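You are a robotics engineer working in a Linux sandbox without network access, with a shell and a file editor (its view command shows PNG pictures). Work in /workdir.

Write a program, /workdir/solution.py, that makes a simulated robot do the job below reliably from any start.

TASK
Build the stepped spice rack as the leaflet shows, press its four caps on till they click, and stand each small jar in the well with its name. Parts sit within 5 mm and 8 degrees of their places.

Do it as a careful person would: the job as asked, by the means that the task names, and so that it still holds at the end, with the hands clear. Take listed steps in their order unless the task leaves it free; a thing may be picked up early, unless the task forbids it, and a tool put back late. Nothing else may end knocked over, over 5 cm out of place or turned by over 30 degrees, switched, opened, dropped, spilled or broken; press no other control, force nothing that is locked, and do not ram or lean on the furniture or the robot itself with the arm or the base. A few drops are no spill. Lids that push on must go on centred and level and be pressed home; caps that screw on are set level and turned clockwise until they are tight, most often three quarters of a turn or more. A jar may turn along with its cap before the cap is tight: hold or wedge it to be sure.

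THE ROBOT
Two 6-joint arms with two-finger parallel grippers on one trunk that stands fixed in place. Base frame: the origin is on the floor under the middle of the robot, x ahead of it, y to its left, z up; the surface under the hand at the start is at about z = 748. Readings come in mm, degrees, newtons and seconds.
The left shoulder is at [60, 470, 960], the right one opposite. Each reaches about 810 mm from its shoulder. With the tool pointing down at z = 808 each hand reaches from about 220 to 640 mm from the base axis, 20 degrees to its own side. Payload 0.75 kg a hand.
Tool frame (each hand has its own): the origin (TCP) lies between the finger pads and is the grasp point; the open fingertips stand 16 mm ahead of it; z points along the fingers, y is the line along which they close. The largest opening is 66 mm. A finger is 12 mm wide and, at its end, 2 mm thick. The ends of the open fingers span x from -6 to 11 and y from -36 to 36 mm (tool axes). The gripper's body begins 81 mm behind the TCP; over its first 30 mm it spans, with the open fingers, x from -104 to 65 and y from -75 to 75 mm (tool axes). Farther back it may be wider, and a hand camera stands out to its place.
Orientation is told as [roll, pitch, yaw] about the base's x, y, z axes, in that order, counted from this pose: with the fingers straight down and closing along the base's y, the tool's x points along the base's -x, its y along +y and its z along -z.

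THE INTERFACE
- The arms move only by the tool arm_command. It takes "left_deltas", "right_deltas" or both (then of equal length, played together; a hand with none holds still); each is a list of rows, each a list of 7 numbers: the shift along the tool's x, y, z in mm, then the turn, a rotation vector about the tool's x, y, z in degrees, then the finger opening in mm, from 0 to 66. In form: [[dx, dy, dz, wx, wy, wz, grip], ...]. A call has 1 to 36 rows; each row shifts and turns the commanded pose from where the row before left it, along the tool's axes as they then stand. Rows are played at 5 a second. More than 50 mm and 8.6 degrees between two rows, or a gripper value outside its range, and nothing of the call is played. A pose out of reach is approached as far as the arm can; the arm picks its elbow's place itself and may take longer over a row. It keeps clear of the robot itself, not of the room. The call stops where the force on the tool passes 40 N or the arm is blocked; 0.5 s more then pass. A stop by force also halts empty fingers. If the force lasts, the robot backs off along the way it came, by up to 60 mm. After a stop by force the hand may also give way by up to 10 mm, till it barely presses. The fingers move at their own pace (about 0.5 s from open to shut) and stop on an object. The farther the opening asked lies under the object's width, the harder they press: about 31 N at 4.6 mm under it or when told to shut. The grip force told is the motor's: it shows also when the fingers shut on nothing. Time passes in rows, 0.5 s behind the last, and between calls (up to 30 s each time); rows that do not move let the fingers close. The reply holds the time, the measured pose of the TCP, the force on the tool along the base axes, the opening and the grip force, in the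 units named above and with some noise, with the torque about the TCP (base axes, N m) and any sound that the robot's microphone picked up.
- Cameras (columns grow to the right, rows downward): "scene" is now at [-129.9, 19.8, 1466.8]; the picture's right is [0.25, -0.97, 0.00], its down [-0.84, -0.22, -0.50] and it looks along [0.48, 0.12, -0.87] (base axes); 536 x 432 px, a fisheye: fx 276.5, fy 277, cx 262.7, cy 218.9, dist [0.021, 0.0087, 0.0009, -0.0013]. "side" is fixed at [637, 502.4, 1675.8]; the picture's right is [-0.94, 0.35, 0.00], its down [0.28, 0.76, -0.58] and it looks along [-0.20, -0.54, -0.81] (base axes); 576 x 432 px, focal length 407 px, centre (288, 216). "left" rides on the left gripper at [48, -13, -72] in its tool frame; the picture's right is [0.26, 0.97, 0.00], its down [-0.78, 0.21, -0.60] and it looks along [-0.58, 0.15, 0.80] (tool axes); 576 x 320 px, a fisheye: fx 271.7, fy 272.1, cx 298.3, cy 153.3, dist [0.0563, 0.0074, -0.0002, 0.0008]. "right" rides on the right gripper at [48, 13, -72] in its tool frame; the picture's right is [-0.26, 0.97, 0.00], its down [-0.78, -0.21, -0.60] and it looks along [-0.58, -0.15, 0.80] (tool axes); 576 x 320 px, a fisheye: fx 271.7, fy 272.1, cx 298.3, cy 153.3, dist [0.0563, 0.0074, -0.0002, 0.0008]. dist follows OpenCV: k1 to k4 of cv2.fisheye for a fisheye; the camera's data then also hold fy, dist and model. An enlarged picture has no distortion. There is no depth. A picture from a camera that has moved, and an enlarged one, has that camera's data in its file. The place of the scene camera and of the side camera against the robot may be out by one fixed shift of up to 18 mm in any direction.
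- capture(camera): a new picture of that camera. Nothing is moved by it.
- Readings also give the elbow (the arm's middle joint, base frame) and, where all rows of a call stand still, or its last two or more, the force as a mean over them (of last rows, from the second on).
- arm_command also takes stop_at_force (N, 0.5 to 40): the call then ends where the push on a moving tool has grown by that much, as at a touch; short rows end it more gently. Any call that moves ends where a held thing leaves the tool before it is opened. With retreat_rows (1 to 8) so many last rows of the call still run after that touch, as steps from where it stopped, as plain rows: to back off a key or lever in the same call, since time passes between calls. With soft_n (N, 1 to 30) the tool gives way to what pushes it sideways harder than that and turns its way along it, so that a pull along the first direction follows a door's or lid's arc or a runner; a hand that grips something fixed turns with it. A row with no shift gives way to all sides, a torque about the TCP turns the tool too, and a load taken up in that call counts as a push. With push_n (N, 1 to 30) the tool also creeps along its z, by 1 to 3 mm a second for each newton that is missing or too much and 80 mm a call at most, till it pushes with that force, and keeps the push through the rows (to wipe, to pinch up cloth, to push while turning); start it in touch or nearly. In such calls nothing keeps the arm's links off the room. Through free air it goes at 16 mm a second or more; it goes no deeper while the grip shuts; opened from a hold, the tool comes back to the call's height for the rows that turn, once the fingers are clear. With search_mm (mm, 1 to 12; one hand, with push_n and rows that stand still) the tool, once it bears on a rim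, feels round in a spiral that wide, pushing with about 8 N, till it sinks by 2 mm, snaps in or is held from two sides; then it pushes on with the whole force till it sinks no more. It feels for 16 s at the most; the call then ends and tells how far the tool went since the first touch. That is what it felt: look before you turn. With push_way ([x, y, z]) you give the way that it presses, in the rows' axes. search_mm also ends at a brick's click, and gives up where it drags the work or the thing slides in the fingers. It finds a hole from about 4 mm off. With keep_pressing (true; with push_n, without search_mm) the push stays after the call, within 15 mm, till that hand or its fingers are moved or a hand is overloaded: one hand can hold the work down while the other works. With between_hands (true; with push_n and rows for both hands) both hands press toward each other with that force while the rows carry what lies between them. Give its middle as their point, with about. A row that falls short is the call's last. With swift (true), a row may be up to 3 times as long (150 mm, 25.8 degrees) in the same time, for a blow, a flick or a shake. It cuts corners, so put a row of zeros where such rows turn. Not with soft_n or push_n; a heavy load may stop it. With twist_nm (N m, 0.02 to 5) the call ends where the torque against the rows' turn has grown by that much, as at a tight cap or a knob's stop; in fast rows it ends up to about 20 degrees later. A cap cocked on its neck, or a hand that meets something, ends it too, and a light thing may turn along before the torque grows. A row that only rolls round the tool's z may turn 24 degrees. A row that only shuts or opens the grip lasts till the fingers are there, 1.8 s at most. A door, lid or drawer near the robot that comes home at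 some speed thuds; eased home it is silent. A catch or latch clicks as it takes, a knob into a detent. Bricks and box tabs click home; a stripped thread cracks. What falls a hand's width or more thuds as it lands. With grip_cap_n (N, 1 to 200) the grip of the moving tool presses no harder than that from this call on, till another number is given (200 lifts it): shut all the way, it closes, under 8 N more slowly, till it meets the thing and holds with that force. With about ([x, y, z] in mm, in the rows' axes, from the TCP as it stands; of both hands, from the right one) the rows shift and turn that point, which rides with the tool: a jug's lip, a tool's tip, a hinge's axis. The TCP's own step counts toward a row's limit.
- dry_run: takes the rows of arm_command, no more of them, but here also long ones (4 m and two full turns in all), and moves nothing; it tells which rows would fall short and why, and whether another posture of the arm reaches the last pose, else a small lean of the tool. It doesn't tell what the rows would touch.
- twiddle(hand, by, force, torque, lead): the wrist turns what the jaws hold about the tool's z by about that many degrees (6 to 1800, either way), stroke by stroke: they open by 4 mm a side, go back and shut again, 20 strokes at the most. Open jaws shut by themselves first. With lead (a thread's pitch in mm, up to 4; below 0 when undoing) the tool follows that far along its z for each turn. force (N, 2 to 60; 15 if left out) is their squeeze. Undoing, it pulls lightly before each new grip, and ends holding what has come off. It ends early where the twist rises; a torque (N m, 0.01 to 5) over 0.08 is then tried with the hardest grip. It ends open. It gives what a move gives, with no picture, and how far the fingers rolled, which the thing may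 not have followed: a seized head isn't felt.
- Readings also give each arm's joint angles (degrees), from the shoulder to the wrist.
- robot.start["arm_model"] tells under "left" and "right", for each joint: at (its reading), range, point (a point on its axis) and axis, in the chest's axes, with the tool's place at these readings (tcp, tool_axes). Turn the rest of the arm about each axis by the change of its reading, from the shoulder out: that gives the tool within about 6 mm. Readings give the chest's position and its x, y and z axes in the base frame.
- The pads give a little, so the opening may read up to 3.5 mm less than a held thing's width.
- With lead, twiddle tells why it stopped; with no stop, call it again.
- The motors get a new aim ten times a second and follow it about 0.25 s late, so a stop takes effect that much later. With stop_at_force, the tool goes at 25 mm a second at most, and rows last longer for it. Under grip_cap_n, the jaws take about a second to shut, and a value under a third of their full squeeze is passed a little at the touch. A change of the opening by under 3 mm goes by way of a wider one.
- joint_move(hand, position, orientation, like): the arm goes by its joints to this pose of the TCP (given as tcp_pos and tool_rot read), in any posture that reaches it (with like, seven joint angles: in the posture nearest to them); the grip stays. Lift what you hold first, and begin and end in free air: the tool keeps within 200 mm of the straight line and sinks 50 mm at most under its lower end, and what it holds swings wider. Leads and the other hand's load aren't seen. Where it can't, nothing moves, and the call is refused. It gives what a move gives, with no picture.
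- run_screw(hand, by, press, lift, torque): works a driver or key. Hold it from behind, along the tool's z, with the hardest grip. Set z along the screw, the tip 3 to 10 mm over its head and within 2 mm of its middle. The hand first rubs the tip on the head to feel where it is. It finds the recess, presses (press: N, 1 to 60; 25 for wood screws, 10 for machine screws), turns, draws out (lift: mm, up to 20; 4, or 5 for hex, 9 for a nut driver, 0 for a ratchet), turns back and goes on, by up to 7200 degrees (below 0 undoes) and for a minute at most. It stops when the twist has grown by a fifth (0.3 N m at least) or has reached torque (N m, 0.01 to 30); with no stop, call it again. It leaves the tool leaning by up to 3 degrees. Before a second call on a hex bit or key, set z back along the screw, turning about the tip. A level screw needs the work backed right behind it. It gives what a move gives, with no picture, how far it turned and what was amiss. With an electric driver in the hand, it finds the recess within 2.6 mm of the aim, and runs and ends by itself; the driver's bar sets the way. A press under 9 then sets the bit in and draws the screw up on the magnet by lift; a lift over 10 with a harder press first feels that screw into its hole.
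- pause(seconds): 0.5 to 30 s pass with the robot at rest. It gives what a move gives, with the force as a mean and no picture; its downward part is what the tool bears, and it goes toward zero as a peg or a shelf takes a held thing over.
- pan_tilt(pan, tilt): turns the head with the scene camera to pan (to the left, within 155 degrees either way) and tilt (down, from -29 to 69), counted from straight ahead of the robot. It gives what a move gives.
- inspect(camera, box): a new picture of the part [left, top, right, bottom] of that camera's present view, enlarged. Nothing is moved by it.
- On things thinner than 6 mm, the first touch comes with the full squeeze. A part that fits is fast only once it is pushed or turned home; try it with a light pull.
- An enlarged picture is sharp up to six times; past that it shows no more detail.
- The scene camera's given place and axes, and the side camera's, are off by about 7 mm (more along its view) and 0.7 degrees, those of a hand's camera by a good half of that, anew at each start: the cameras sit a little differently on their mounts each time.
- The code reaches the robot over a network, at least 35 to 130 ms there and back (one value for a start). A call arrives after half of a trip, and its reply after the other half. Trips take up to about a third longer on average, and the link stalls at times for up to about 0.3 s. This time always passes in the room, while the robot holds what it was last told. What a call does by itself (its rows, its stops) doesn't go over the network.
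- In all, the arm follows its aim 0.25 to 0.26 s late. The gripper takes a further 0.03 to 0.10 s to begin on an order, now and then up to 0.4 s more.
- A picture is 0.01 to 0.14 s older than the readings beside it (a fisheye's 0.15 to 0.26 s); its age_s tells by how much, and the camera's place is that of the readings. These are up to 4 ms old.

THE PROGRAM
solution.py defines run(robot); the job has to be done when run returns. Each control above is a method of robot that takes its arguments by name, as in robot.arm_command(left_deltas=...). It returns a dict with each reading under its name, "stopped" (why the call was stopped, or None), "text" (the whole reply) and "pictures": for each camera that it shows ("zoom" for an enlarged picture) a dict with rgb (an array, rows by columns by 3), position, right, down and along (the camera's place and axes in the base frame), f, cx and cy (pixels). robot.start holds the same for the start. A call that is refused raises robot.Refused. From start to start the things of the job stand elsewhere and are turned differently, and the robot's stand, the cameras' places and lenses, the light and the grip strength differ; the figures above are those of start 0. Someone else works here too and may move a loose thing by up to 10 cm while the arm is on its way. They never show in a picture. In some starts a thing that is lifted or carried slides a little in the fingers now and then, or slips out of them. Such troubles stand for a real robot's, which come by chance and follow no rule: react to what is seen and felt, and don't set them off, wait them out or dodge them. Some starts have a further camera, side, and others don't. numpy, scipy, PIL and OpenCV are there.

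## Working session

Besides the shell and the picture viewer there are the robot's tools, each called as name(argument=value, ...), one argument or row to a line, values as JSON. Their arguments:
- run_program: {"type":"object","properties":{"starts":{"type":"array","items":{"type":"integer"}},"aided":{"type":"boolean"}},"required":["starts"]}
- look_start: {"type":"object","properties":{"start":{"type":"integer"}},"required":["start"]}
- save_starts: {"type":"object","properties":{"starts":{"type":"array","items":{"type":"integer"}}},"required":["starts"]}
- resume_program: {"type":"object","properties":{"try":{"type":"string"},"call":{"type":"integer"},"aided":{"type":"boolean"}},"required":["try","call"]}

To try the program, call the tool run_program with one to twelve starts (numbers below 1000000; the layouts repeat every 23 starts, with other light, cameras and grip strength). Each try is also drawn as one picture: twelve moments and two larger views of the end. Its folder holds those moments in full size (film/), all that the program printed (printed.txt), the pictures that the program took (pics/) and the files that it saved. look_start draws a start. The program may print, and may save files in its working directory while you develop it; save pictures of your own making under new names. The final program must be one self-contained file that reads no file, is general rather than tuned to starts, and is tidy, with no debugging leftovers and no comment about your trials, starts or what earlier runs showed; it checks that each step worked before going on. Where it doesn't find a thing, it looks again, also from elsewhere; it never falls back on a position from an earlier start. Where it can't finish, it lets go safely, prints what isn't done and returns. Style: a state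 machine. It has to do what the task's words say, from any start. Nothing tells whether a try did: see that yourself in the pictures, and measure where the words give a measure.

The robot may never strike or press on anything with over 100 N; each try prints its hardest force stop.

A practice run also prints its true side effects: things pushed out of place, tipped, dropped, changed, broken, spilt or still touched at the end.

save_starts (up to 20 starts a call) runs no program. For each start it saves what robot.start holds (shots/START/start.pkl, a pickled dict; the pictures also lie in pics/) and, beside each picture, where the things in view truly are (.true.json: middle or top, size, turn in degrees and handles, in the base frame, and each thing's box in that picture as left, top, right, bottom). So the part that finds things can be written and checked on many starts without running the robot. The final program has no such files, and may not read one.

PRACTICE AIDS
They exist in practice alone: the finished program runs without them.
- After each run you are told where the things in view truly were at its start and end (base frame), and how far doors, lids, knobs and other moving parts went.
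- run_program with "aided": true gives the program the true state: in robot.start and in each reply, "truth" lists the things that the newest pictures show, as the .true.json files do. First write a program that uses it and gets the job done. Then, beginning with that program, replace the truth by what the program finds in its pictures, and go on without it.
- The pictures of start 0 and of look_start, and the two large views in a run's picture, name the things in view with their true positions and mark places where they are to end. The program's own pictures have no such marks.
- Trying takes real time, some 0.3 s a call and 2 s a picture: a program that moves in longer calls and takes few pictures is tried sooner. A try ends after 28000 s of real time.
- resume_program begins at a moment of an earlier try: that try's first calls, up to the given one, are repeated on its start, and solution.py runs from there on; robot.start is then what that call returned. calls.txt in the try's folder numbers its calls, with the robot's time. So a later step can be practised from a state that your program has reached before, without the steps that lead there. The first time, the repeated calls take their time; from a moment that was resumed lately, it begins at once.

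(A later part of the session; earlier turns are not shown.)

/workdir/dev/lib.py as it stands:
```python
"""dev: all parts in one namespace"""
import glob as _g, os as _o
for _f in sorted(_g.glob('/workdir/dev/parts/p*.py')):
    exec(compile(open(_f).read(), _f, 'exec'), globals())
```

```bash
cd /workdir/dev/parts; cat p50_arm.py p70_planning.py
```

```text
# ----------------------------------------------------------------------------------------------
# Arms: calibration against what the hand camera sees, and moves that allow for sag and friction
# ----------------------------------------------------------------------------------------------

class Bumped(Exception):
    """A move was stopped before its end."""


class Listener:
    """Passes calls on to the robot, and counts the sounds that its replies report."""

    def __init__(self, robot):
        self.start, self.Refused = robot.start, robot.Refused
        self.robot, self.sounds = robot, collections.Counter()

    def call(self, control, **arguments):
        reply = getattr(self.robot, control)(**arguments)
        self.sounds.update(re.findall(r"[a-z]+", " ".join(re.findall(r"heard:(.*)", reply["text"]))))
        return reply


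class Calibration:
    """Maps an arm's joint readings to where its tool and its camera truly are."""

    JOINTS, BASE, SAG, MOUNT = slice(0, 6), slice(6, 12), slice(12, 18), slice(18, 24)
    PRIOR = np.array([1.2, 2.0, 2.0, 2.5, 2.5, 2.5, 10.0, 10.0, 4.0, 0.3, 0.3, 0.5,
                      1e-3, 0.06, 0.1, 0.6, 0.6, 1e-3, 3.5, 3.5, 3.5, 0.45, 0.45, 0.45])
    NOISE = np.diag(np.array([0.45, 0.45, 0.45, 0.12, 0.12, 0.12]) ** 2)

    def __init__(self, linkage, mount):
        self.linkage, self.mount = linkage, mount
        self.values = np.zeros(len(self.PRIOR))
        self.covariance = np.diag(self.PRIOR**2)
        self.sightings = []
        self.local = np.zeros(6)

    @property
    def shoulder(self):
        return self.linkage.shoulder + self.values[self.BASE][:3]

    def offsets(self, q):
        return self.values[self.JOINTS] + self.values[self.SAG] * self.linkage.weight(q)

    def modelled(self, q):
        return nudged(self.linkage.forward(q + self.offsets(q)), self.values[self.BASE],
                      self.linkage.shoulder)

    def tool(self, q):
        return nudged(self.modelled(q), self.local)

    def camera(self, tool):
        return tool @ nudged(self.mount, self.values[self.MOUNT])

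    def rough_joints(self, tools):
        """Joint angles for many poses at once, without the small terms."""
        base = nudged(np.eye(4), self.values[self.BASE], self.linkage.shoulder)
        return self.linkage.solve(inverse(base) @ tools) - self.values[self.JOINTS]

    def joints(self, tool):
        """The readings at which the tool is at this pose; NaN if it is out of reach."""
        q = self.rough_joints(nudged(tool, -self.local))
        return q - self.values[self.SAG] * self.linkage.weight(q)

    def slope(self, q):
        """The camera's modelled pose, and its twist for a unit of each value."""
        tool = self.modelled(q)
        camera = self.camera(tool)
        joints = self.linkage.jacobian(q + self.offsets(q), camera[:3, 3])
        base = np.eye(6)
        base[:3, 3:] = np.radians(np.cross(np.eye(3), camera[:3, 3] - self.linkage.shoulder)).T
        return camera, np.hstack([joints, base, joints * self.linkage.weight(q),
                                  np.kron(np.eye(2), tool[:3, :3])])

    def doubt(self, q):
        """Covariance of the camera's pose at these readings."""
        slope = self.slope(q)[1]
        return slope @ self.covariance @ slope.T + 2.0 * self.NOISE

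    def learn(self, q, camera, information):
        """Adds a measured camera pose and fits all values anew."""
        weight = np.linalg.inv(np.linalg.inv(information + 1e-6 * np.eye(6)) + self.NOISE)
        self.sightings.append((q, camera, weight))
        del self.sightings[12:-24]
        for _ in range(2):
            normal, push = np.diag(self.PRIOR**-2), -self.values / self.PRIOR**2
            for readings, seen, weight in self.sightings:
                expected, slope = self.slope(readings)
                miss = twist_between(expected, seen)
                if len(self.sightings) > 4:
                    weight = weight / math.sqrt(1.0 + miss @ weight @ miss / 20.0)
                normal += slope.T @ weight @ slope
                push += slope.T @ weight @ miss
            self.covariance = np.linalg.inv(normal)
            self.values = self.values + self.covariance @ push
        tool = camera @ inverse(self.camera(np.eye(4)))
        self.local = twist_between(self.modelled(q), tool)


class Arm:
    """One arm with its gripper. Poses are true ones, in the frame of the head camera's survey."""

    GIVE = np.array([0.14, 0.14, 0.13, 0.55, 0.45, 0.55])
    FRICTION = np.array([0.17, 0.10, 0.37, 0.15, 0.15, 0.15])
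    LOADED_FRICTION = np.array([0.0, 0.09, 0.0, 0.0, 0.0, 0.0])
    ROWS_PER_CALL = 36

    def __init__(self, robot, hand):
        self.robot, self.hand = robot, hand
        self.side = 1.0 if hand == "left" else -1.0
        shoulder = np.add(robot.start["arm_model"][hand]["point"][1], robot.start["chest position"])
        self.linkage = Linkage(shoulder, hand == "left")
        self.read(robot.start)
        self.aim = self.reading
        self.opening = FULL_OPENING
        self.held, self.grasp = None, None
        told = View(robot.start["pictures"][hand]).told
        self.calibration = Calibration(self.linkage, inverse(self.reading) @ told)
        self.parking = self.linkage.solve(pose((150.0, 720.0 * self.side, 1100.0),
                                               tool_axes(60.0 * self.side)))

    def read(self, reply):
        turn = Rotation.from_euler("xyz", reply[self.hand + "_tool_rot"], degrees=True)
        self.reading = pose(reply[self.hand + "_tcp_pos"], turn.as_matrix() @ FINGERS_DOWN)
        self.q = self.linkage.solve(self.reading)
        self.width = reply[self.hand + "_width"]
        self.force = np.array(reply[self.hand + "_wrist_force"])
        self.reply = reply

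    @property
    def tool(self):
        return self.calibration.tool(self.q)

    @property
    def load(self):
        """The pose of the held part."""
        return self.tool @ inverse(self.grasp)

    def screens(self):
        """The arm as bodies that hide things from other cameras, each with a margin."""
        points = self.linkage.chain(self.q)[1]
        found = [(Body(gripper_shape(self.width, HAND_BOXES), self.tool), 3.0)]
        for start, end in zip(points[1:3], points[2:4]):
            axes = Rotation.align_vectors(end - start, UP)[0].as_matrix()
            link = Shape().drum(0, 0, LINK_RADIUS, -40.0, length(end - start) + 40.0)
            found.append((Body(link, pose(start, axes)), 10.0))
        return found

    def yielding(self, q, force, point=None):
        """How far the joints give way to a force on the tool."""
        return self.GIVE * np.degrees(force @ self.linkage.jacobian(q, point)[:3]) / 1000.0

    def lead(self, q, way):
        """How far the command must run ahead of joints that move this way."""
        weight = self.linkage.weight(q)
        friction = self.FRICTION + self.LOADED_FRICTION * np.abs(weight)
        lead = np.sign(way) * friction - self.GIVE * weight
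        if self.held:
            middle = place(self.linkage.forward(q) @ inverse(self.grasp), self.held.shape.middle)
            lead += self.yielding(q, WEIGHTS[self.held.kind] * UP, middle)
        return lead

    def swing(self, q):
        """A move by the joints through free air; unlike rows, it leaves no drift in the command."""
        aim = self.linkage.forward(q + self.lead(q, q - self.q))
        angles = Rotation.from_matrix(aim[:3, :3] @ FINGERS_DOWN).as_euler("xyz", degrees=True)
        try:
            before = self.q  # DEV
            self.read(self.robot.call("joint_move", hand=self.hand, position=aim[:3, 3].tolist(),
                                      orientation=angles.tolist(),
                                      like=np.insert(q, 2, 0.0).tolist()))
            record("swing", self, before, q, aim)  # DEV
        except self.robot.Refused as e:
            log("   REFUSED", e)
            return self.travel([q])
        self.aim = self.reading if self.reply["stopped"] else aim
        if self.reply["stopped"]:
            raise Bumped(self.reply["stopped"])

    def play(self, aims, **options):
        """Sends commanded poses as rows, split where a step is too long."""
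        rows = []
        for aim in aims:
            twist = twist_between(self.aim, aim)
            count = math.ceil(max(length(twist[:3]) / 49.0, length(twist[3:]) / 8.4, 1e-6))
            for stop in [nudged(self.aim, twist * k / count) for k in range(1, count)] + [aim]:
                step = inverse(self.aim) @ stop
                rows.append([*step[:3, 3].tolist(), *rotation_vector(step[:3, :3]).tolist(),
                             float(self.opening)])
                self.aim = stop
        for first in range(0, len(rows), self.ROWS_PER_CALL):
            deltas = {self.hand + "_deltas": rows[first:first + self.ROWS_PER_CALL]}
            self.read(self.robot.call("arm_command", **deltas, **options))
            if self.reply["stopped"]:
                self.aim = self.reading
                raise Bumped(self.reply["stopped"])

    def follow(self, path, push=(0.0, 0.0, 0.0), **options):
        """Moves through joint readings, a row each, with a push (N, world axes) at the tool."""
        if not np.isfinite(path).all():
            raise Bumped("out of reach")
        q, lead, aims = self.q, self.linkage.solve(self.aim) - self.q, []
        friction = lead - self.lead(q, np.zeros(6))
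        for target, force in zip(path, np.broadcast_to(push, (len(path), 3))):
            way = target - q
            lead = self.lead(target, np.zeros(6))
            most = self.lead(target, np.ones(6)) - lead
            friction = np.clip(friction + 2.0 * most * way / 0.16, -most, most)
            aims.append(self.linkage.forward(target + lead + friction
                                             + self.yielding(target, force)))
            q = target
        before = path[-2] if len(path) > 1 else self.q  # DEV
        self.play(aims, **options)
        record("follow", self, before, q, self.aim)  # DEV

    def relax(self):
        """Sets the command so that the hand pushes on nothing."""
        self.play([self.linkage.forward(self.q + self.lead(self.q, np.zeros(6)))])

    def travel(self, stations):
        """Rows along straight lines in joint space, easing in and out."""
        fine = np.vstack([np.linspace(a, b, 40) for a, b in zip([self.q, *stations], stations)])
        tools = np.array([self.linkage.forward(q) for q in fine])
        steps = np.abs(np.diff(tools, axis=0))
        effort = np.maximum(np.linalg.norm(steps[:, :3, 3], axis=1) / 42.0,
                            np.linalg.norm(steps[:, :3, :3], axis=(1, 2)) / 0.18)
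        effort = np.r_[0.0, np.cumsum(effort + 1e-9)]
        rows = math.ceil(effort[-1]) + 2
        pace = np.minimum(np.minimum(np.arange(rows), np.arange(rows)[::-1]) + 1.0, 3.0)
        marks = effort[-1] * np.cumsum(pace) / pace.sum()
        self.follow(np.array([np.interp(marks, effort, joint) for joint in fine.T]).T)

    def lifted(self, tool, rise):
        """The posture with the tool this much higher, drawn in where the reach would not do."""
        wrist = place(tool, -WRIST_TO_TCP * UP) - self.calibration.shoulder
        reach = max(length(wrist), 598.0 - rise / 30.0)
        excess = length(wrist[:2]) - math.sqrt(max(reach**2 - (wrist[2] + rise) ** 2, 0.0))
        inward = -max(excess, 0.0) * unit(wrist * (1, 1, 0))
        return self.calibration.joints(shifted(tool, rise * UP + inward))

    def column(self, tool, first, last):
        """Moves straight up or down between two heights over a pose, slowly near the pose."""
        marks = np.linspace(math.sqrt(first + 4.0), math.sqrt(last + 4.0),
                            math.ceil(abs(last - first) / 10.0) + 2)[1:] ** 2 - 4.0
        self.follow(np.array([self.lifted(tool, rise) for rise in marks]))

    def go(self, tool):
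        """A short move through free air."""
        q = self.calibration.joints(tool)
        if not np.isfinite(q).all():
            raise Bumped("out of reach")
        self.swing(q)

    def slide(self, tools, push=(0.0, 0.0, 0.0)):
        """A move in touch with things, a row for each tool pose."""
        self.follow(np.array([self.calibration.joints(tool) for tool in tools]), push)

    def grip(self, opening, **options):
        self.opening = opening
        self.play([self.aim], **options)


# ----------------------------------------------------------------------------------------------
# Planning: where there is room, how a part can be held, and by which transfers it gets home
# ----------------------------------------------------------------------------------------------

JOINT_LOW = np.array([-120.0, -70.0, 15.0, -160.0, 8.0, -168.0])
JOINT_HIGH = np.array([150.0, 67.0, 160.0, 160.0, 120.0, 168.0])
HOVER = {"side": 35.0, "shelf": 35.0, "rail": 35.0, "jar": 35.0, "cap": 30.0}
HAND_POINTS = np.vstack([box_points(low, high, 22.0) for low, high in HAND_BOXES])


def strain(q):
    """How awkward a posture is: 0 is easy, 3 is barely usable, infinite is out of reach."""
    spare = np.minimum(q - JOINT_LOW, JOINT_HIGH - q)
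    cost = (np.maximum(1.0 - spare / (25.0, 20.0, 30.0, 30.0, 22.0, 20.0), 0.0) ** 2).sum(axis=-1)
    return np.where((spare > 0.0).all(axis=-1), 6.0 * cost, np.inf)


def body_points(shape, pitch=8.0):
    """Points on the solids of a shape."""
    points = [box_points(low, high, pitch) for low, high in shape.boxes]
    return np.vstack(points + shape.corners())


class Terrain:
    """The height of whatever stands on the bench, for keeping the hand clear of it."""

    STEP, LOW, HIGH = 2.0, np.array([60.0, -800.0]), np.array([1100.0, 800.0])

    def __init__(self, parts, floor=TABLE_TOP):
        self.height = np.full(self.cells(self.HIGH), floor, np.float32)
        solids = [place(part.frame, corners) for part in parts for corners in part.shape.corners()]
        for corners in sorted(solids, key=lambda points: points[:, 2].max()):
            outline = cv2.convexHull(self.cells(corners)[:, ::-1].astype(np.int32))
            cv2.fillConvexPoly(self.height, outline, max(float(corners[:, 2].max()), floor))
        self.widened = {}

    def cells(self, points):
        return np.rint((points[..., :2] - self.LOW) / self.STEP).astype(int)

    def level(self, points, margin):
        """The greatest height within a margin around each point."""
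        if margin not in self.widened:
            size = 2 * round(margin / self.STEP) + 1
            brush = cv2.getStructuringElement(cv2.MORPH_ELLIPSE, (size, size))
            self.widened[margin] = cv2.dilate(self.height, brush)
        cells = np.clip(self.cells(points), 0, np.array(self.height.shape) - 1)
        return self.widened[margin][cells[..., 0], cells[..., 1]]

    def gap(self, frames, points, margin):
        """For each frame, the least height of its points over the things within a margin."""
        world = points @ frames[:, :3, :3].transpose(0, 2, 1) + frames[:, None, :3, 3]
        return (world[..., 2] - self.level(world, margin)).min(axis=1)

    def finger_gap(self, tools, opening, margin):
        depths = (0, 5, 10, 16, 23, 31, 40, 50, 62, 76, 92)
        return self.gap(tools, finger_points(opening, depths, 4).reshape(-1, 3), margin)

    def opening(self, tool, width):
        """The widest of a few openings around a width at which the fingers touch nothing."""
        for spare, margin in ((16.0, 4.0), (10.0, 2.0), (8.0, 0.0)):
            if self.finger_gap(tool[None], min(width + spare, FULL_OPENING), margin)[0] > -0.5:
                return min(width + spare, FULL_OPENING)
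        return width + 5.0

    def arm_gap(self, arm, q, tools, margin):
        """As gap, for the gripper's body and the forearm."""
        wrists = tools[:, :3, 3] - WRIST_TO_TCP * tools[:, :3, 2]
        forearm = np.linspace(wrists, arm.linkage.elbow(q), 7)
        below = forearm[..., 2] - LINK_RADIUS - self.level(forearm, LINK_RADIUS)
        return np.minimum(self.gap(tools, HAND_POINTS, margin), below.min(axis=0))


class Grasp:
    """The tool's pose in a part's frame, the width between the fingers, and how poor a hold it is."""

    def __init__(self, tool, width, cost):
        self.tool, self.width, self.cost = tool, width, cost

    @classmethod
    def at(cls, point, axes, depth, width, cost):
        """The grasp whose fingertips reach a depth beyond a point."""
        return cls(pose(point, axes) @ pose(depth * UP - FINGERTIP), width, cost)


def grasps_for(kind):
    """All ways to hold a part; the fingers always close across its own vertical."""
    found = []
    for tilt in range(-30, 61, 10):
        lean, dip = (tilt / 45.0) ** 2 + (tilt < 0) * 0.8, 5.7 * abs(math.sin(math.radians(tilt)))
        if kind == "side":
            found += [Grasp.at((x, 0, z), tool_axes(heading, tilt), 0.0, 10.0, lean + cost)
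                      for heading in (0, 180)
                      for x, z, cost in ((15, 42, 0.0), (38, 50, 0.6), (-2, 56, 0.6), (63, 70, 2.0))]
        elif kind in ("shelf", "rail"):
            width, z = (56.0, 2.5) if kind == "shelf" else (10.0, 4.0)
            found += [Grasp.at((0, y, z + dip), tool_axes(heading, tilt), 0.0, width,
                               lean + (y / 75.0) ** 2)
                      for heading in (-90, 90) for y in range(-120, 121, 20)]
        elif kind == "jar":
            found.append(Grasp.at((0, 0, 62), tool_axes(0, tilt), 6.0, 2 * JAR_RADIUS, lean))
        else:
            found.append(Grasp.at((0, 0, 11), tool_axes(0, tilt), 5.0, 2 * CAP_RADIUS, lean))
    for tilt in (*range(-150, -29, 15), *range(30, 151, 15)):
        if kind == "jar":
            found.append(Grasp.at((0, 0, 42), tool_axes(0, tilt), 8.0, 2 * JAR_RADIUS, 1.5))
        elif kind == "cap":
            found.append(Grasp.at((0, 0, 9), tool_axes(0, tilt), 3.0, 2 * CAP_RADIUS, 2.0))
    return [grasp for grasp in found
            if SHAPES[kind].distance(place(grasp.tool, HAND_POINTS)).min() > 9.0]


GRASPS = {kind: grasps_for(kind) for kind in HOVER}
PRESSES = [Grasp(pose((0, 0, CAP_HEIGHT), tool_axes(0, tilt))
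                 @ pose(-FINGERTIP - (np.clip(tilt / 3.0, -5.0, 5.0), 0, 0)), 0.0, (tilt / 30.0) ** 2)
           for tilt in range(-30, 51, 10)]
SYMMETRIES = {kind: np.array([flat_pose(0, 0, 0, turn) for turn in range(0, 360, step)])
              for kind, step in (("side", 360), ("shelf", 360), ("rail", 180), ("jar", 10),
                                 ("cap", 15))}


class Transfer:
    """One arm takes a part at one pose and puts it down at another."""

    def __init__(self, arm, grasp, start, end, final, cost):
        self.arm, self.grasp, self.start, self.end = arm, grasp, start, end
        self.final, self.cost = final, cost


class Planner:
    """Finds the cheapest chain of transfers for one part, by way of free places on the bench."""

    TRANSFER, HOPE, LONGEST = 5.0, 0.6, 4

    def __init__(self, arms, part, others, grasps=None):
        self.arms, self.part = arms, part
        self.board = next(other for other in others if other.kind == "board")
        self.terrain = Terrain(others)
        self.grasps = grasps or GRASPS[part.kind]

    def rate(self, arm, frame):
        """The cost of holding the part at this pose: a row for each symmetry, a column a grasp."""
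        kind = self.part.kind
        tools = (frame @ SYMMETRIES[kind])[:, None] @ np.array([g.tool for g in self.grasps])
        cost = np.full(tools.shape[:2], np.inf)
        usable = (tools[..., 2, 2] < -0.42) & (np.abs(tools[..., 2, 1]) < 0.3)
        tools = tools[usable]
        q = arm.calibration.rough_joints(tools)
        raised = arm.calibration.rough_joints(pose(HOVER[kind] * UP) @ tools)
        costs = strain(q) + 0.25 * strain(raised) + 4.0 * tools[:, 2, 1] ** 2
        usable[usable] = reached = np.isfinite(costs)
        tools, q, costs = tools[reached], q[reached], costs[reached]
        if len(tools):
            opening, terrain = self.grasps[0].width + 4.0, self.terrain
            costs[terrain.finger_gap(tools, opening, 0.0) < -0.5] = np.inf
            costs[terrain.arm_gap(arm, q, tools, 8.0) < 4.0] = np.inf
            for margin in (2.0, 4.0, 8.0):
                costs += 3.0 / margin * (terrain.finger_gap(tools, opening, margin) < -0.5)
            cost[usable] = costs + 1.0 * (terrain.arm_gap(arm, q, tools, 18.0) < 10.0)
        return cost

    def easiest(self, frames):
        """The easiest way to have a hand on the part at one of these poses, or None."""
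        best = None
        own = np.array([grasp.cost for grasp in self.grasps])
        for (rank, frame), arm in itertools.product(enumerate(frames), self.arms):
            if best and best.cost < 0.02 * rank:
                break
            costs = self.rate(arm, frame) + own + 0.02 * rank
            spin, grasp = np.unravel_index(costs.argmin(), costs.shape)
            if costs.min() < (best.cost if best else np.inf):
                spun = frame @ SYMMETRIES[self.part.kind][spin]
                best = Transfer(arm, self.grasps[grasp], spun, spun, False, costs.min())
        return best

    def free_places(self, avoid=None):
        """Poses in which the part would rest on the board or the table with room around it."""
        kind = self.part.kind
        rests = [flat_pose(0, 0, 0, yaw) for yaw in ([0] if self.part.round else range(0, 360, 30))]
        pitch = 25.0 if self.part.round else 40.0
        if self.part.round and not self.part.upright:
            low, high = self.part.shape.bounds()
            lying = pose((-high[2] / 2, 0, high[0]), rotation((0, 90, 0)))
            rests += [flat_pose(0, 0, 0, yaw) @ lying for yaw in range(0, 360, 45)]
            pitch = 55.0
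        ticks = [np.arange(low + 25.0, high - 25.0, pitch) for low, high in zip(TABLE_LOW, TABLE_HIGH)]
        spots = place(self.board.frame, [(x, y, 0.0) for x, y in itertools.product(*ticks)])
        spots[:, 2] = level_under(self.board, spots)
        frames = np.array([shifted(rest, spot) for spot in spots for rest in rests])
        frames = np.concatenate([frames, [self.part.frame @ flat_pose(0, 0, 0, 180)]])
        points = body_points(self.part.shape, 12.0)
        world = points @ frames[:, :3, :3].transpose(0, 2, 1) + frames[:, None, :3, 3]
        floor = world[..., 2].min(axis=1, keepdims=True)
        local = place(inverse(self.board.frame), world)[..., :2]
        free = ((local > TABLE_LOW + 10.0) & (local < TABLE_HIGH - 10.0)).all(axis=(1, 2))
        free &= (self.terrain.level(world, 8.0) < floor + 2.5).all(axis=1)
        borne = level_under(self.board, world) > floor - 2.5
        free &= borne.mean(axis=1) > (0.99 if kind != "shelf" else 0.8)
        if avoid is not None:
            free &= avoid(world)
        return list(frames[free])

    def route(self, goal=None, avoid=None):
        """Transfers to the goal, or without one to any free place; None if there are none."""
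        places = [self.part.frame] + ([goal] if goal is not None else [])
        rated = {}
        if goal is not None:
            direct = self.cheapest(places, rated, [1])
            if direct and direct[0].cost < 2 * self.TRANSFER + 3.0:
                return direct
        places += self.free_places(avoid)
        return self.cheapest(places, rated, [1] if goal is not None else range(1, len(places)))

    def cheapest(self, places, rated, ends):
        """Shortest paths over hoped-for costs, which are worked out as paths come to use them."""
        own = np.array([grasp.cost for grasp in self.grasps])
        spots = np.array([place(frame, self.part.shape.middle) for frame in places])
        costs = np.empty((len(self.arms), len(places), len(own)))
        for hand, arm in enumerate(self.arms):
            away = np.linalg.norm(spots - arm.linkage.shoulder, axis=1)
            hope = self.HOPE + np.maximum(away - 560.0, 0.0) / 60.0 + np.where(away > 900, np.inf, 0)
            costs[hand] = hope[:, None]
        detour = np.linalg.norm(spots[:, None] - spots[:2], axis=2).sum(axis=1) / 400.0
        detour[:2] = 0.0
        wanted = [(hand, spot) for hand in range(len(self.arms)) for spot in (0, ends[0])]
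        while True:
            for hand, spot in wanted:
                if (hand, spot) not in rated:
                    rated[hand, spot] = self.rate(self.arms[hand], places[spot])
                costs[hand, spot] = rated[hand, spot].min(axis=0)
            best = np.r_[0.0, np.full(len(places) - 1, np.inf)]
            legs, finishes = [], []
            for _ in range(self.LONGEST):
                taken = best[:, None] + costs
                holding = taken.min(axis=1) + own + self.TRANSFER
                put = (holding[:, None] + costs).transpose(1, 0, 2).reshape(len(places), -1)
                legs.append((taken.argmin(axis=1), put.argmin(axis=1)))
                best = put.min(axis=1) + detour
                finishes.append(best[ends])
            count, end = np.unravel_index(np.argmin(finishes), np.shape(finishes))
            total, spot, steps = finishes[count][end], ends[end], []
            if not np.isfinite(total):
                return None
            for sources, choices in legs[count::-1]:
                hand, grasp = divmod(choices[spot], len(own))
                steps.insert(0, (hand, grasp, sources[hand, grasp], spot))
                spot = sources[hand, grasp]
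            wanted = [(hand, spot) for hand, _, *spots in steps for spot in spots
                      if (hand, spot) not in rated or costs[hand, spot, 0] != rated[hand, spot][:, 0].min()]
            if not wanted:
                break
        symmetries = SYMMETRIES[self.part.kind]
        return [Transfer(self.arms[hand], self.grasps[grasp],
                         *(places[spot] @ symmetries[rated[hand, spot][:, grasp].argmin()]
                           for spot in (start, end)), end == 1 and len(ends) == 1, total)
                for hand, grasp, start, end in steps]
```

```bash
cd /workdir/dev/parts; cat p75_world.py p55_plan.py; cat ../exp.py
```

```text
# ----------------------------------------------------------------------------------------------
# What is known of the bench, kept up to date by looking
# ----------------------------------------------------------------------------------------------

class Head:
    """The scene camera, which stays turned to the bench."""

    def __init__(self, robot):
        self.robot = robot
        robot.call("pan_tilt", pan=0.0, tilt=48.0)
        self.wide = View(robot.call("capture", camera="scene")["pictures"]["scene"])
        self.correction = np.eye(4)

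    def enlarged(self, centre, half):
        """An enlarged picture of a square that lies within the camera's view."""
        size = np.array([self.wide.width, self.wide.height])
        half = int(np.clip(half, size[0] / 12.0, size[1] / 2.0))
        centre = np.clip(np.round(centre).astype(int), half, size - half)
        box = [*(centre - half).tolist(), *(centre + half).tolist()]
        view = View(self.robot.call("inspect", camera="scene", box=box)["pictures"]["zoom"])
        view.frame = self.correction @ view.told
        return view

    def zoom(self, point, radius):
        half = radius * self.wide.focal[0] / length(point - self.wide.position)
        return self.enlarged(self.wide.project(point), half)

    def tiles(self, columns=5, rows=2):
        """Enlarged pictures that together cover the bench."""
        pixels = self.wide.project(box_points((*BENCH_LOW + 30.0, TABLE_TOP),
                                              (*BENCH_HIGH - 20.0, TABLE_TOP + 80.0), 150.0))
        low, high = pixels.min(axis=0), pixels.max(axis=0)
        half = 0.55 * max((high - low) / (columns, rows))
        return [self.enlarged((u, v), half) for v in np.linspace(low[1] + half, high[1] - half, rows)
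                for u in np.linspace(low[0] + half, high[0] - half, columns)]

    def correct(self, view):
        self.correction = view.frame @ inverse(view.told)
        self.wide.frame = self.correction @ self.wide.told


class World:
    """The arms, the cameras and the parts whose places are known."""

    PICTURE_DELAY = 0.5

    def __init__(self, robot):
        self.robot = Listener(robot)
        self.arms = [Arm(self.robot, hand) for hand in HANDS]
        self.head = None
        self.parts = []
        stand = Shape().box((-300, -650, 0), (185, 650, 835))
        for arm in self.arms:
            stand.drum(*arm.linkage.shoulder[:2], 110.0, 835, 1020)
        self.stand = Part("robot", np.eye(4), shape=stand)

    def one(self, kind):
        return next(part for part in self.parts if part.kind == kind)

    def rack(self):
        return [part for part in self.parts if part.mounted]

    def loose(self):
        held = [arm.held for arm in self.arms]
        return [part for part in self.parts
                if part.kind in HOVER and not part.mounted and part not in held]

    def obstacles(self, *left_out):
        return [part for part in self.parts if part not in left_out] + [self.stand]

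    def missing(self, kind):
        """The names of the parts of a kind whose places are not known."""
        names = list(STOCK[kind])
        for part in self.parts:
            if part.kind == kind:
                names.remove(part.name)
        return names

    # Pictures

    def screened(self, views):
        screens = [screen for arm in self.arms for screen in arm.screens()]
        for view in views:
            view.screens = screens
        return views

    def hand_view(self, arm):
        """A picture of the hand camera at its calibrated pose."""
        time.sleep(self.PICTURE_DELAY)
        calibration = arm.calibration
        reply = self.robot.call("capture", camera=arm.hand)
        view = View(reply["pictures"][arm.hand])
        arm.q = arm.linkage.solve(view.told @ inverse(calibration.mount))
        view.frame = calibration.camera(arm.tool)
        unsure = math.sqrt(calibration.covariance.diagonal()[calibration.MOUNT][:3].max())
        view.screens = [(Body(gripper_shape(arm.width, HAND_BOXES[:1]), arm.tool), 0.4 + unsure)]
        if arm.held:
            arm.held.frame = arm.load
        return view

    def look(self, arm, doubts=(), head=None, rivals=None):
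        """Measures the hand camera's pose together with those of some parts.

        Each doubt is a group of parts, the spread of its pose and the centre of its turns; head is
        a point and a radius for a picture of the head camera; rivals is a part and other poses
        that it may be in. Returns the fit, or None if the pictures do not bear the scene out.
        """
        view = self.hand_view(arm)
        zooms = self.screened([self.head.zoom(*head)]) if head else []
        prior = arm.calibration.doubt(arm.q)
        unsure = np.trace(prior[:3, :3]) > 25.0
        riding = [view, view.screens[0][0]] + ([arm.held] if arm.held else [])
        near = [part for part in self.parts if part.kind != "leaflet"
                and (length(part.middle - view.position) < 520.0 or part.kind == "board")]
        near += [part for group, *_ in doubts for part in group if part not in near]
        before = {thing: thing.frame for thing in riding + zooms + near}
        suspect, frames = rivals or (None, [])
        best = None
        for frame in [None, *frames]:
            restore(before if frame is None else {**before, suspect: frame})
            unknowns = [Unknown(*doubt) for doubt in doubts]
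            lenses = [Unknown(riding, np.linalg.cholesky(prior))]
            lenses += [Unknown(zoom, spread(0.5)) for zoom in zooms]
            fit = Fit([view] + zooms, near, unknowns + lenses)
            fit.run(*((4000, 8) if unsure else (800, 1)))
            fit.doubted = [unknown.members for unknown in unknowns if not fit.bears_out(unknown)]
            if best is None or fit.evidence() > best.evidence() + 1.0:
                best = fit
            if all(fit.weakest(u) > 0.7 for u in unknowns if u.members == [suspect]):
                break
        restore(before)
        best.apply(best.state)
        share, count = best.support()
        self.shown(best)  # DEV
        if share < (0.65 if unsure else 0.5) or count < 25:
            restore(before)
            return None
        for unknown in best.unknowns:
            if unknown.members in best.doubted:
                best.drop(unknown)
        covariance = best.unknowns[len(doubts)].covariance
        arm.calibration.learn(arm.q, view.frame, np.linalg.inv(covariance) - np.linalg.inv(prior))
        if arm.held and [arm.held] not in best.doubted:
            arm.grasp = inverse(arm.held.frame) @ arm.tool
        return best

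    def refresh(self, view, parts):
        """Corrects loose parts by a calibrated view; forgets and returns those that have gone."""
        gone = []
        for part in parts:
            unknown = Unknown(*part.doubt((2.5, 2.5, 0.0), (0.0, 0.0, 1.5)))
            fit = Fit([view], [part], [unknown], self.parts).run(200)
            log("     near %s %.2f of %d" % (part.name, fit.support()[0], len(fit.matched)), unknown.twist[[0, 1, 5]])
            if not fit.bears_out(unknown):
                fit.drop(unknown)
                if len(fit.matched) > 20 and fit.support()[0] < 0.25:
                    gone.append(part)
        self.parts = [part for part in self.parts if part not in gone]
        return gone

    def shown(self, fit):  # DEV
        pass  # DEV

    # Moving about

    def clearance(self, arm, terrain, path, margin, opening):
        """The least height of the hand and its load over the things near a path of postures."""
        tools = np.array([arm.calibration.tool(q) for q in path])
        gaps = [terrain.finger_gap(tools, opening, margin), terrain.arm_gap(arm, path, tools, margin)]
        if arm.held:
            points = place(inverse(arm.grasp), body_points(arm.held.shape, 14.0))
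            gaps.append(terrain.gap(tools, points, margin))
        return np.min(gaps)

    def transit(self, arm, goal, opening=None):
        """Takes the hand to a posture: up as far as needed, across with a new opening, and down."""
        for other in self.arms:
            if other is not arm and np.abs(other.q - other.parking).max() > 8.0:
                self.transit(other, other.parking)
        terrain = Terrain(self.obstacles(arm.held), floor=BOARD_TOP + JAR_HEIGHT - 10.0)
        rises = (15.0, 35.0, 55.0, 80.0, 115.0, 155.0, 200.0, 260.0)
        ups, downs = (list(itertools.takewhile(
            lambda q: np.isfinite(q).all(),
            [end] + [arm.lifted(arm.calibration.tool(end), rise) for rise in rises]))
            for end in (arm.q, goal))
        best = (0.0, None, None)
        for up, down in sorted(itertools.product(range(len(ups)), range(len(downs))), key=sum):
            steps = math.ceil(np.abs(downs[down] - ups[up]).max() / 3.0) + 2
            room = self.clearance(arm, terrain, np.linspace(ups[up], downs[down], steps), 22.0,
                                  max(arm.width, opening or 0.0))
            if room > best[0]:
                best = room, ups[1:up + 1], downs[down::-1]
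            if room > 18.0:
                break
        room, climb, descent = best
        if room < 18: log("   transit room %.0f" % room)  # DEV
        if descent is None:
            raise Bumped("no free way")
        if opening is not None and abs(opening - arm.opening) > 0.5:
            if climb:
                arm.travel(climb)
            climb, arm.opening = [], opening
        arm.travel(climb + descent)

    def viewpoints(self, arm, spot, distance=260.0):
        """Easy postures, clear of everything, from which the hand camera looks at a spot."""
        mount = arm.calibration.mount
        tools = np.array([pose(spot, axes) @ pose(-mount[:3, 3] - distance * mount[:3, 2])
                          for axes in (tool_axes(heading, tilt) for heading in range(-180, 180, 30)
                                       for tilt in (-30, -10, 10, 30))])
        q = arm.calibration.rough_joints(tools)
        easy = strain(q) < 1.5
        q, tools, terrain = q[easy], tools[easy], Terrain(self.obstacles(arm.held))
        if not len(q):
            return []
        room = np.minimum(terrain.finger_gap(tools, FULL_OPENING, 40.0),
                          terrain.arm_gap(arm, q, tools, 40.0))
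        return list(q[(room > 30.0) & (tools[:, 2, 3] > BOARD_TOP + 130.0)])

    # Finding things

    def survey(self):
        """Parks the arms and finds the board and all that the head camera can see on it."""
        for arm in self.arms:
            arm.swing(arm.parking)
        self.head = Head(self.robot)
        views = self.screened(self.head.tiles())
        board = find_board(views)
        if board is None:
            return None
        self.head.correct(views[0])
        self.parts = [board]
        self.discover(views)
        return views

    def discover(self, views, witnesses=(), low=BENCH_LOW, high=BENCH_HIGH):
        """Searches pictures from one place for the parts that are missing."""
        kinds = [kind for kind in STOCK if self.missing(kind)]
        if kinds:
            finder = Finder(views, self.parts, witnesses, low, high)
            for kind in kinds:
                self.parts += finder.find(kind, self.missing(kind))

    def review(self, views, witnesses=()):
        """Tests the loose parts against pictures, and forgets those that are not borne out."""
        loose = self.loose()
        self.parts = [part for part in self.parts if part not in loose]
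        finder = Finder(views, self.parts, witnesses)
        for kind in HOVER:
            candidates = [twin for part in loose if part.kind == kind
                          for twin in finder.levels(kind, part.frame)]
            self.parts += finder.choose(candidates, self.missing(kind))

    def sift(self, views, witnesses):
        """Searches the ground under each hand view for the parts that are missing."""
        for view in views:
            ahead = view.frame[:3, 2]
            centre = view.position + ahead * (BOARD_TOP - view.position[2]) / ahead[2]
            self.discover([view], witnesses, centre[:2] - 200.0, centre[:2] + 200.0)

    def find_front(self, views):
        """Turns the plinth's frame so that its FRONT label faces -x; tells if that is sure."""
        plinth = self.one("plinth")
        turned = plinth.frame @ flat_pose(0, 0, 0, 180)
        votes = [way * (contrast - 0.38) for view in views
                 for way, frame in ((1, plinth.frame), (-1, turned))
                 if (contrast := label_contrast(view, frame, self.parts)) is not None]
        log("front", np.round(votes, 2))
        if sum(votes) < 0.0:
            plinth.frame = turned
        plinth.seated = np.eye(4)
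        return abs(sum(votes)) > 0.1

    def calibrate(self, arm, spots):
        """Looks at each spot from the posture that teaches most about the arm."""
        views = []
        for spot in spots:
            options = self.viewpoints(arm, spot)
            if options:
                self.transit(arm, max(options, key=lambda q: np.linalg.slogdet(
                    arm.calibration.doubt(q))[1] - 0.006 * np.abs(q - arm.q).max()), FULL_OPENING)
                fit = self.look(arm)
                if fit:
                    views.append(fit.views[0])
        return views


def restore(frames):
    for thing, frame in frames.items():
        thing.frame = frame
# ----------------------------------------------------------------------------------------------
# Searching pictures for a shape that may be anywhere
# ----------------------------------------------------------------------------------------------

class Plan:
    """The edges in pictures taken from one place, redrawn as a map at the board's level."""

    STEP, TURNS, CELL = 1.5, 8, 60
    HIDDEN = 0.3

    def __init__(self, views, low, high):
        self.views, self.eye, self.low = views, views[0].position, np.array(low, float)
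        xs, ys = (np.arange(a, b, self.STEP) for a, b in zip(low, high))
        grid = np.stack(np.broadcast_arrays(xs[:, None], ys, BOARD_TOP), axis=-1)
        slopes, best = np.zeros((2, len(xs), len(ys), 3), np.float32), np.full(grid.shape[:2], 3.0)
        for view in views:
            pixels = view.project(grid)
            inset = np.minimum(pixels, (view.width - 1, view.height - 1) - pixels).min(axis=2)
            tone, better = np.log(view.sample(view.tone, pixels)), inset > best
            for axis in (0, 1):
                slopes[axis][better] = cv2.Scharr(tone, -1, axis, 1 - axis, scale=1 / 32)[better]
            best = np.maximum(best, inset)
        power = [((slopes[0] * math.cos(a) + slopes[1] * math.sin(a)) ** 2).mean(axis=2)
                 for a in np.arange(self.TURNS) * math.pi / self.TURNS]
        self.edges = np.zeros((self.TURNS, len(xs), len(ys)), np.float32)
        for turn, edges in enumerate(self.edges):
            clear = np.sqrt(np.maximum(power[turn] - power[turn - self.TURNS // 2], 0.0))
            clear = np.maximum(clear - 0.7 * cv2.blur(clear, (9, 9)), 0.0)
            edges[:] = cv2.dilate(clear / (clear + 0.015), np.ones((3, 3)))
        self.veil = np.where(best > 3.0, -np.inf, np.inf).astype(np.float32)
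        for body, margin in views[0].screens:
            self.cover(body, margin)

    def spots(self, points):
        """Map cells on which the points fall, and by how much their height magnifies them."""
        scale = (self.eye[2] - BOARD_TOP) / np.maximum(self.eye[2] - points[:, 2:], 5.0)
        return (self.eye[:2] + (points[:, :2] - self.eye[:2]) * scale - self.low) / self.STEP, scale

    def cover(self, body, margin=1.5, wholly=False):
        """Notes below which height a known body hides things, or blanks its place out wholly."""
        for corners in body.shape.corners():
            points = place(body.frame, corners)
            hull = ConvexHull(points).equations
            (top, left), (bottom, right) = (np.clip(end(self.spots(points)[0], axis=0) + pad, 0,
                                                    self.veil.shape).astype(int)
                                            for end, pad in ((np.min, -3), (np.max, 4)))
            cells = np.mgrid[top:bottom, left:right].transpose(1, 2, 0) * self.STEP + self.low
            rays = np.concatenate([cells, np.full_like(cells[..., :1], BOARD_TOP)], -1) - self.eye
            rate = rays @ hull[:, :3].T + 1e-9
            share = (margin - hull[:, :3] @ self.eye - hull[:, 3]) / rate
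            enter = np.where(rate < 0.0, share, -np.inf).max(axis=2)
            hit = enter < np.where(rate > 0.0, share, np.inf).min(axis=2)
            veil = self.veil[top:bottom, left:right]
            veil[hit] = np.inf if wholly else np.maximum(veil, self.eye[2] + enter * rays[..., 2])[hit]

    def open_share(self, body):
        """How much of a body's outline is neither hidden nor blanked out."""
        points = self.outline(body.shape, body.frame, 60)[0]
        cells = np.clip(np.rint(self.spots(points)[0]), 0, np.array(self.veil.shape) - 1).astype(int)
        return float((self.veil[cells[:, 0], cells[:, 1]] < points[:, 2] - 4.0).mean())

    def outline(self, shape, frame, pieces):
        """Middles and ends of the pieces of outline that face the camera."""
        eye = place(inverse(frame), self.eye)
        extent = length(np.subtract(*shape.bounds()))
        points, halves = shape.outline(eye, length(eye), 3.0 * extent / pieces)
        seen = ~shape.blocks(eye, points, -0.25)
        return place(frame, points[seen]), place(frame, (points + halves)[seen])

    def scores(self, shape, frame, offsets, pieces):
        """The mean edge strength under the outline, with the frame moved by each pair of offsets."""
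        points, ends = self.outline(shape, frame, pieces)
        spots, scale = self.spots(points)
        along = self.spots(ends)[0] - spots
        turn = np.rint(np.arctan2(along[:, 0], -along[:, 1]) * self.TURNS / math.pi).astype(int)
        rows, columns = (np.clip(np.rint(spots[:, [axis]] + scale * offsets[axis] / self.STEP), 0,
                                 self.veil.shape[axis] - 1).astype(int) for axis in (0, 1))
        cells = rows[:, :, None] * self.veil.shape[1] + columns[:, None, :]
        found = self.edges.take(cells + (turn % self.TURNS * self.veil.size)[:, None, None])
        found[self.veil.take(cells) > np.float32(points[:, 2, None, None] - 4.0)] = self.HIDDEN
        return found.mean(axis=0)

    def search(self, shape, rests, low, high, count, pitch=3.0, pieces=40):
        """The likeliest poses between low and high, of those that rests give at x = y = 0."""
        ticks = [np.arange(a, b, pitch) for a, b in zip(low, high)]
        found = []
        for xs, ys in itertools.product(*(np.array_split(t, math.ceil(len(t) / self.CELL))
                                          for t in ticks)):
            middle = np.array([xs.mean(), ys.mean(), 0.0])
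            offsets = xs - middle[0], ys - middle[1]
            scores = np.array([self.scores(shape, shifted(rest, middle), offsets, pieces)
                               for rest in rests])
            top = scores.max(axis=0)
            for i, j in zip(*np.nonzero(top >= cv2.dilate(top, np.ones((5, 5))))):
                found.append((top[i, j], rests[scores[:, i, j].argmax()], (xs[i], ys[j], 0.0)))
        found.sort(key=lambda entry: -entry[0])
        return [shifted(rest, offset) for _, rest, offset in found[:count]]
"""dev helpers for experiments"""
from viz import *
import lib,time,os
START=int(os.getcwd().split('start')[-1]) if 'start' in os.getcwd() else 0
if 'start' in os.getcwd(): LOGFILE[0]=open('log.txt','w')
def truth(r):
    t=r.get('truth') or []; return t['things'] if isinstance(t,dict) else t
N=[0]
def shown(self,fit):
    N[0]+=1; cv2.imwrite('fit%03d.jpg'%N[0],np.hstack([np.pad(i,((0,(536 if len(fit.views)>1 else len(i))-len(i)),(0,0),(0,0))) for i in [draw(v,fit.bodies) for v in fit.views]]))
    f=lambda t:'('+' '.join('%.1f'%x for x in t).replace('-0.0','0').replace('0.0','0')+')'
    log('   look %d sup %.2f %d'%(N[0],*fit.support()),*['| cam '+f(u.twist) if isinstance(u.members[0],View) else '| %s %.2f %d w%.2f %s'%(u.members[0].name,*fit.support(*u.members),fit.weakest(u),f(u.twist)) for u in fit.unknowns if len(u.members)>1 or not isinstance(u.members[0],View)])
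World.shown=shown
def rel(A,B):
    D=inverse(A)@B; return np.r_[D[:3,3],rotation_vector(D[:3,:3])]
CUR=[None,0]
class Replay:
    '''offline robot: plays back the replies of a run (or only its pictures)'''
    Refused=KeyError
    def __init__(s,run):
        s.dir='/workdir/runs/'+run; s.R={}; s.start=None
        import glob
        ns=[int(l.split()[0]) for l in open(s.dir+'/calls.txt') if 'capture' in l or 'inspect' in l]
        ps=sorted(glob.glob(s.dir+'/pics/*.png'),key=lambda p:int(p.split('/')[-1].split('_')[0])); s.P=dict(zip(ns[::-1],ps[::-1]))
        try:
            o=open(s.dir+'/replies.pkl','rb')
            while True: n,k,kw,r=pickle.load(o); s.R[n]=k,r
        except (EOFError,FileNotFoundError): pass
    def __getattr__(s,k):
        import glob,json
        def f(**kw):
            n=CUR[1]; k0,r=s.R.get(n,(k,{'text':'','pictures':{}}))
            assert k0==k,(n,k0,k)
            for p in [s.P[n]] if n in s.P else []:
                c=p[:-4].split('_')[-1]
                if c not in r['pictures']:
                    j=json.load(open(p[:-4]+'.json')); r['pictures'][c]=j
                r['pictures'][c]['rgb']=cv2.imread(p)[:,:,::-1]
            return r
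        return f
def replay(run,call):
    import sys
    sys.modules['__main__'].Refused=KeyError; os.chdir('/workdir/v'); LOGFILE[0]=sys.stdout; attach(Replay(run)); World.PICTURE_DELAY=0
    return load('%s/ckpt_%d.pkl'%(run,call))
class Proxy:
    def __getattr__(s,k):
        if k.startswith('__'): raise AttributeError(k)
        v=getattr(CUR[0],k)
        if k in('start','Refused'): return v
        def f(*a,**kw):
            CUR[1]+=1; r=v(*a,**kw)
            if not isinstance(CUR[0],Replay):
                with open('replies.pkl','ab') as o: pickle.dump((CUR[1],k,kw,{**r,'pictures':{c:{a:b for a,b in p.items() if a!='rgb'} for c,p in r.get('pictures',{}).items()}}),o)
            if r.get('stopped'): log('   STOP',k,r['stopped'])
            for line in r['text'].split('\n'):
                if 'sound' in line.lower() or 'heard' in line.lower(): log('   TEXT',line[:200])
            return r
        return f
def attach(robot): CUR[0]=robot; return Proxy()
def save(X,tag,quiet=False): pickle.dump((X,CUR[1],N[0]),open('ckpt_%s.pkl'%tag,'wb'))
def load(path):
    X,CUR[1],N[0]=pickle.load(open('/workdir/runs/'+path,'rb')); return X
def _gs(self):
    d=dict(self.__dict__); d.pop('tone',None); d.pop('reply',None); return d
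def _ss(self,d):
    self.__dict__.update(d); self.tone=cv2.GaussianBlur(self.rgb.astype(np.float32)+24.0,(0,0),0.7)
View.__getstate__=_gs; View.__setstate__=_ss
T0=time.time()
def checkpoint(self,state):
    t=self.world.arms[0].reply.get('time_s',0),self.world.arms[1].reply.get('time_s',0)
    if state.__name__ in ('choose','recover','search'):
        save((self,state.__name__),str(CUR[1]),quiet=True)
    log('[%s call %d t %.0f cpu %.0f real %.0f]'%(state.__name__,CUR[1],max(t),time.process_time(),time.time()-T0))
    pickle.dump(RECORDS,open('records.pkl','wb'))
    if STOP[0] and STOP[0](self,state.__name__): raise SystemExit
STOP=[None]
Builder.checkpoint=checkpoint
def go(robot,ckpt=None,stop=None):
    robot=attach(robot); cv2.setNumThreads(1); STOP[0]=stop
    if ckpt:
        B,name=load(ckpt); B.tries.clear()
    else: B,name=Builder(robot),'survey'
    try: B.run(getattr(B,name))
    except SystemExit: pass
    except Exception:
        import traceback; log(traceback.format_exc()); print(traceback.format_exc()[-300:])
```

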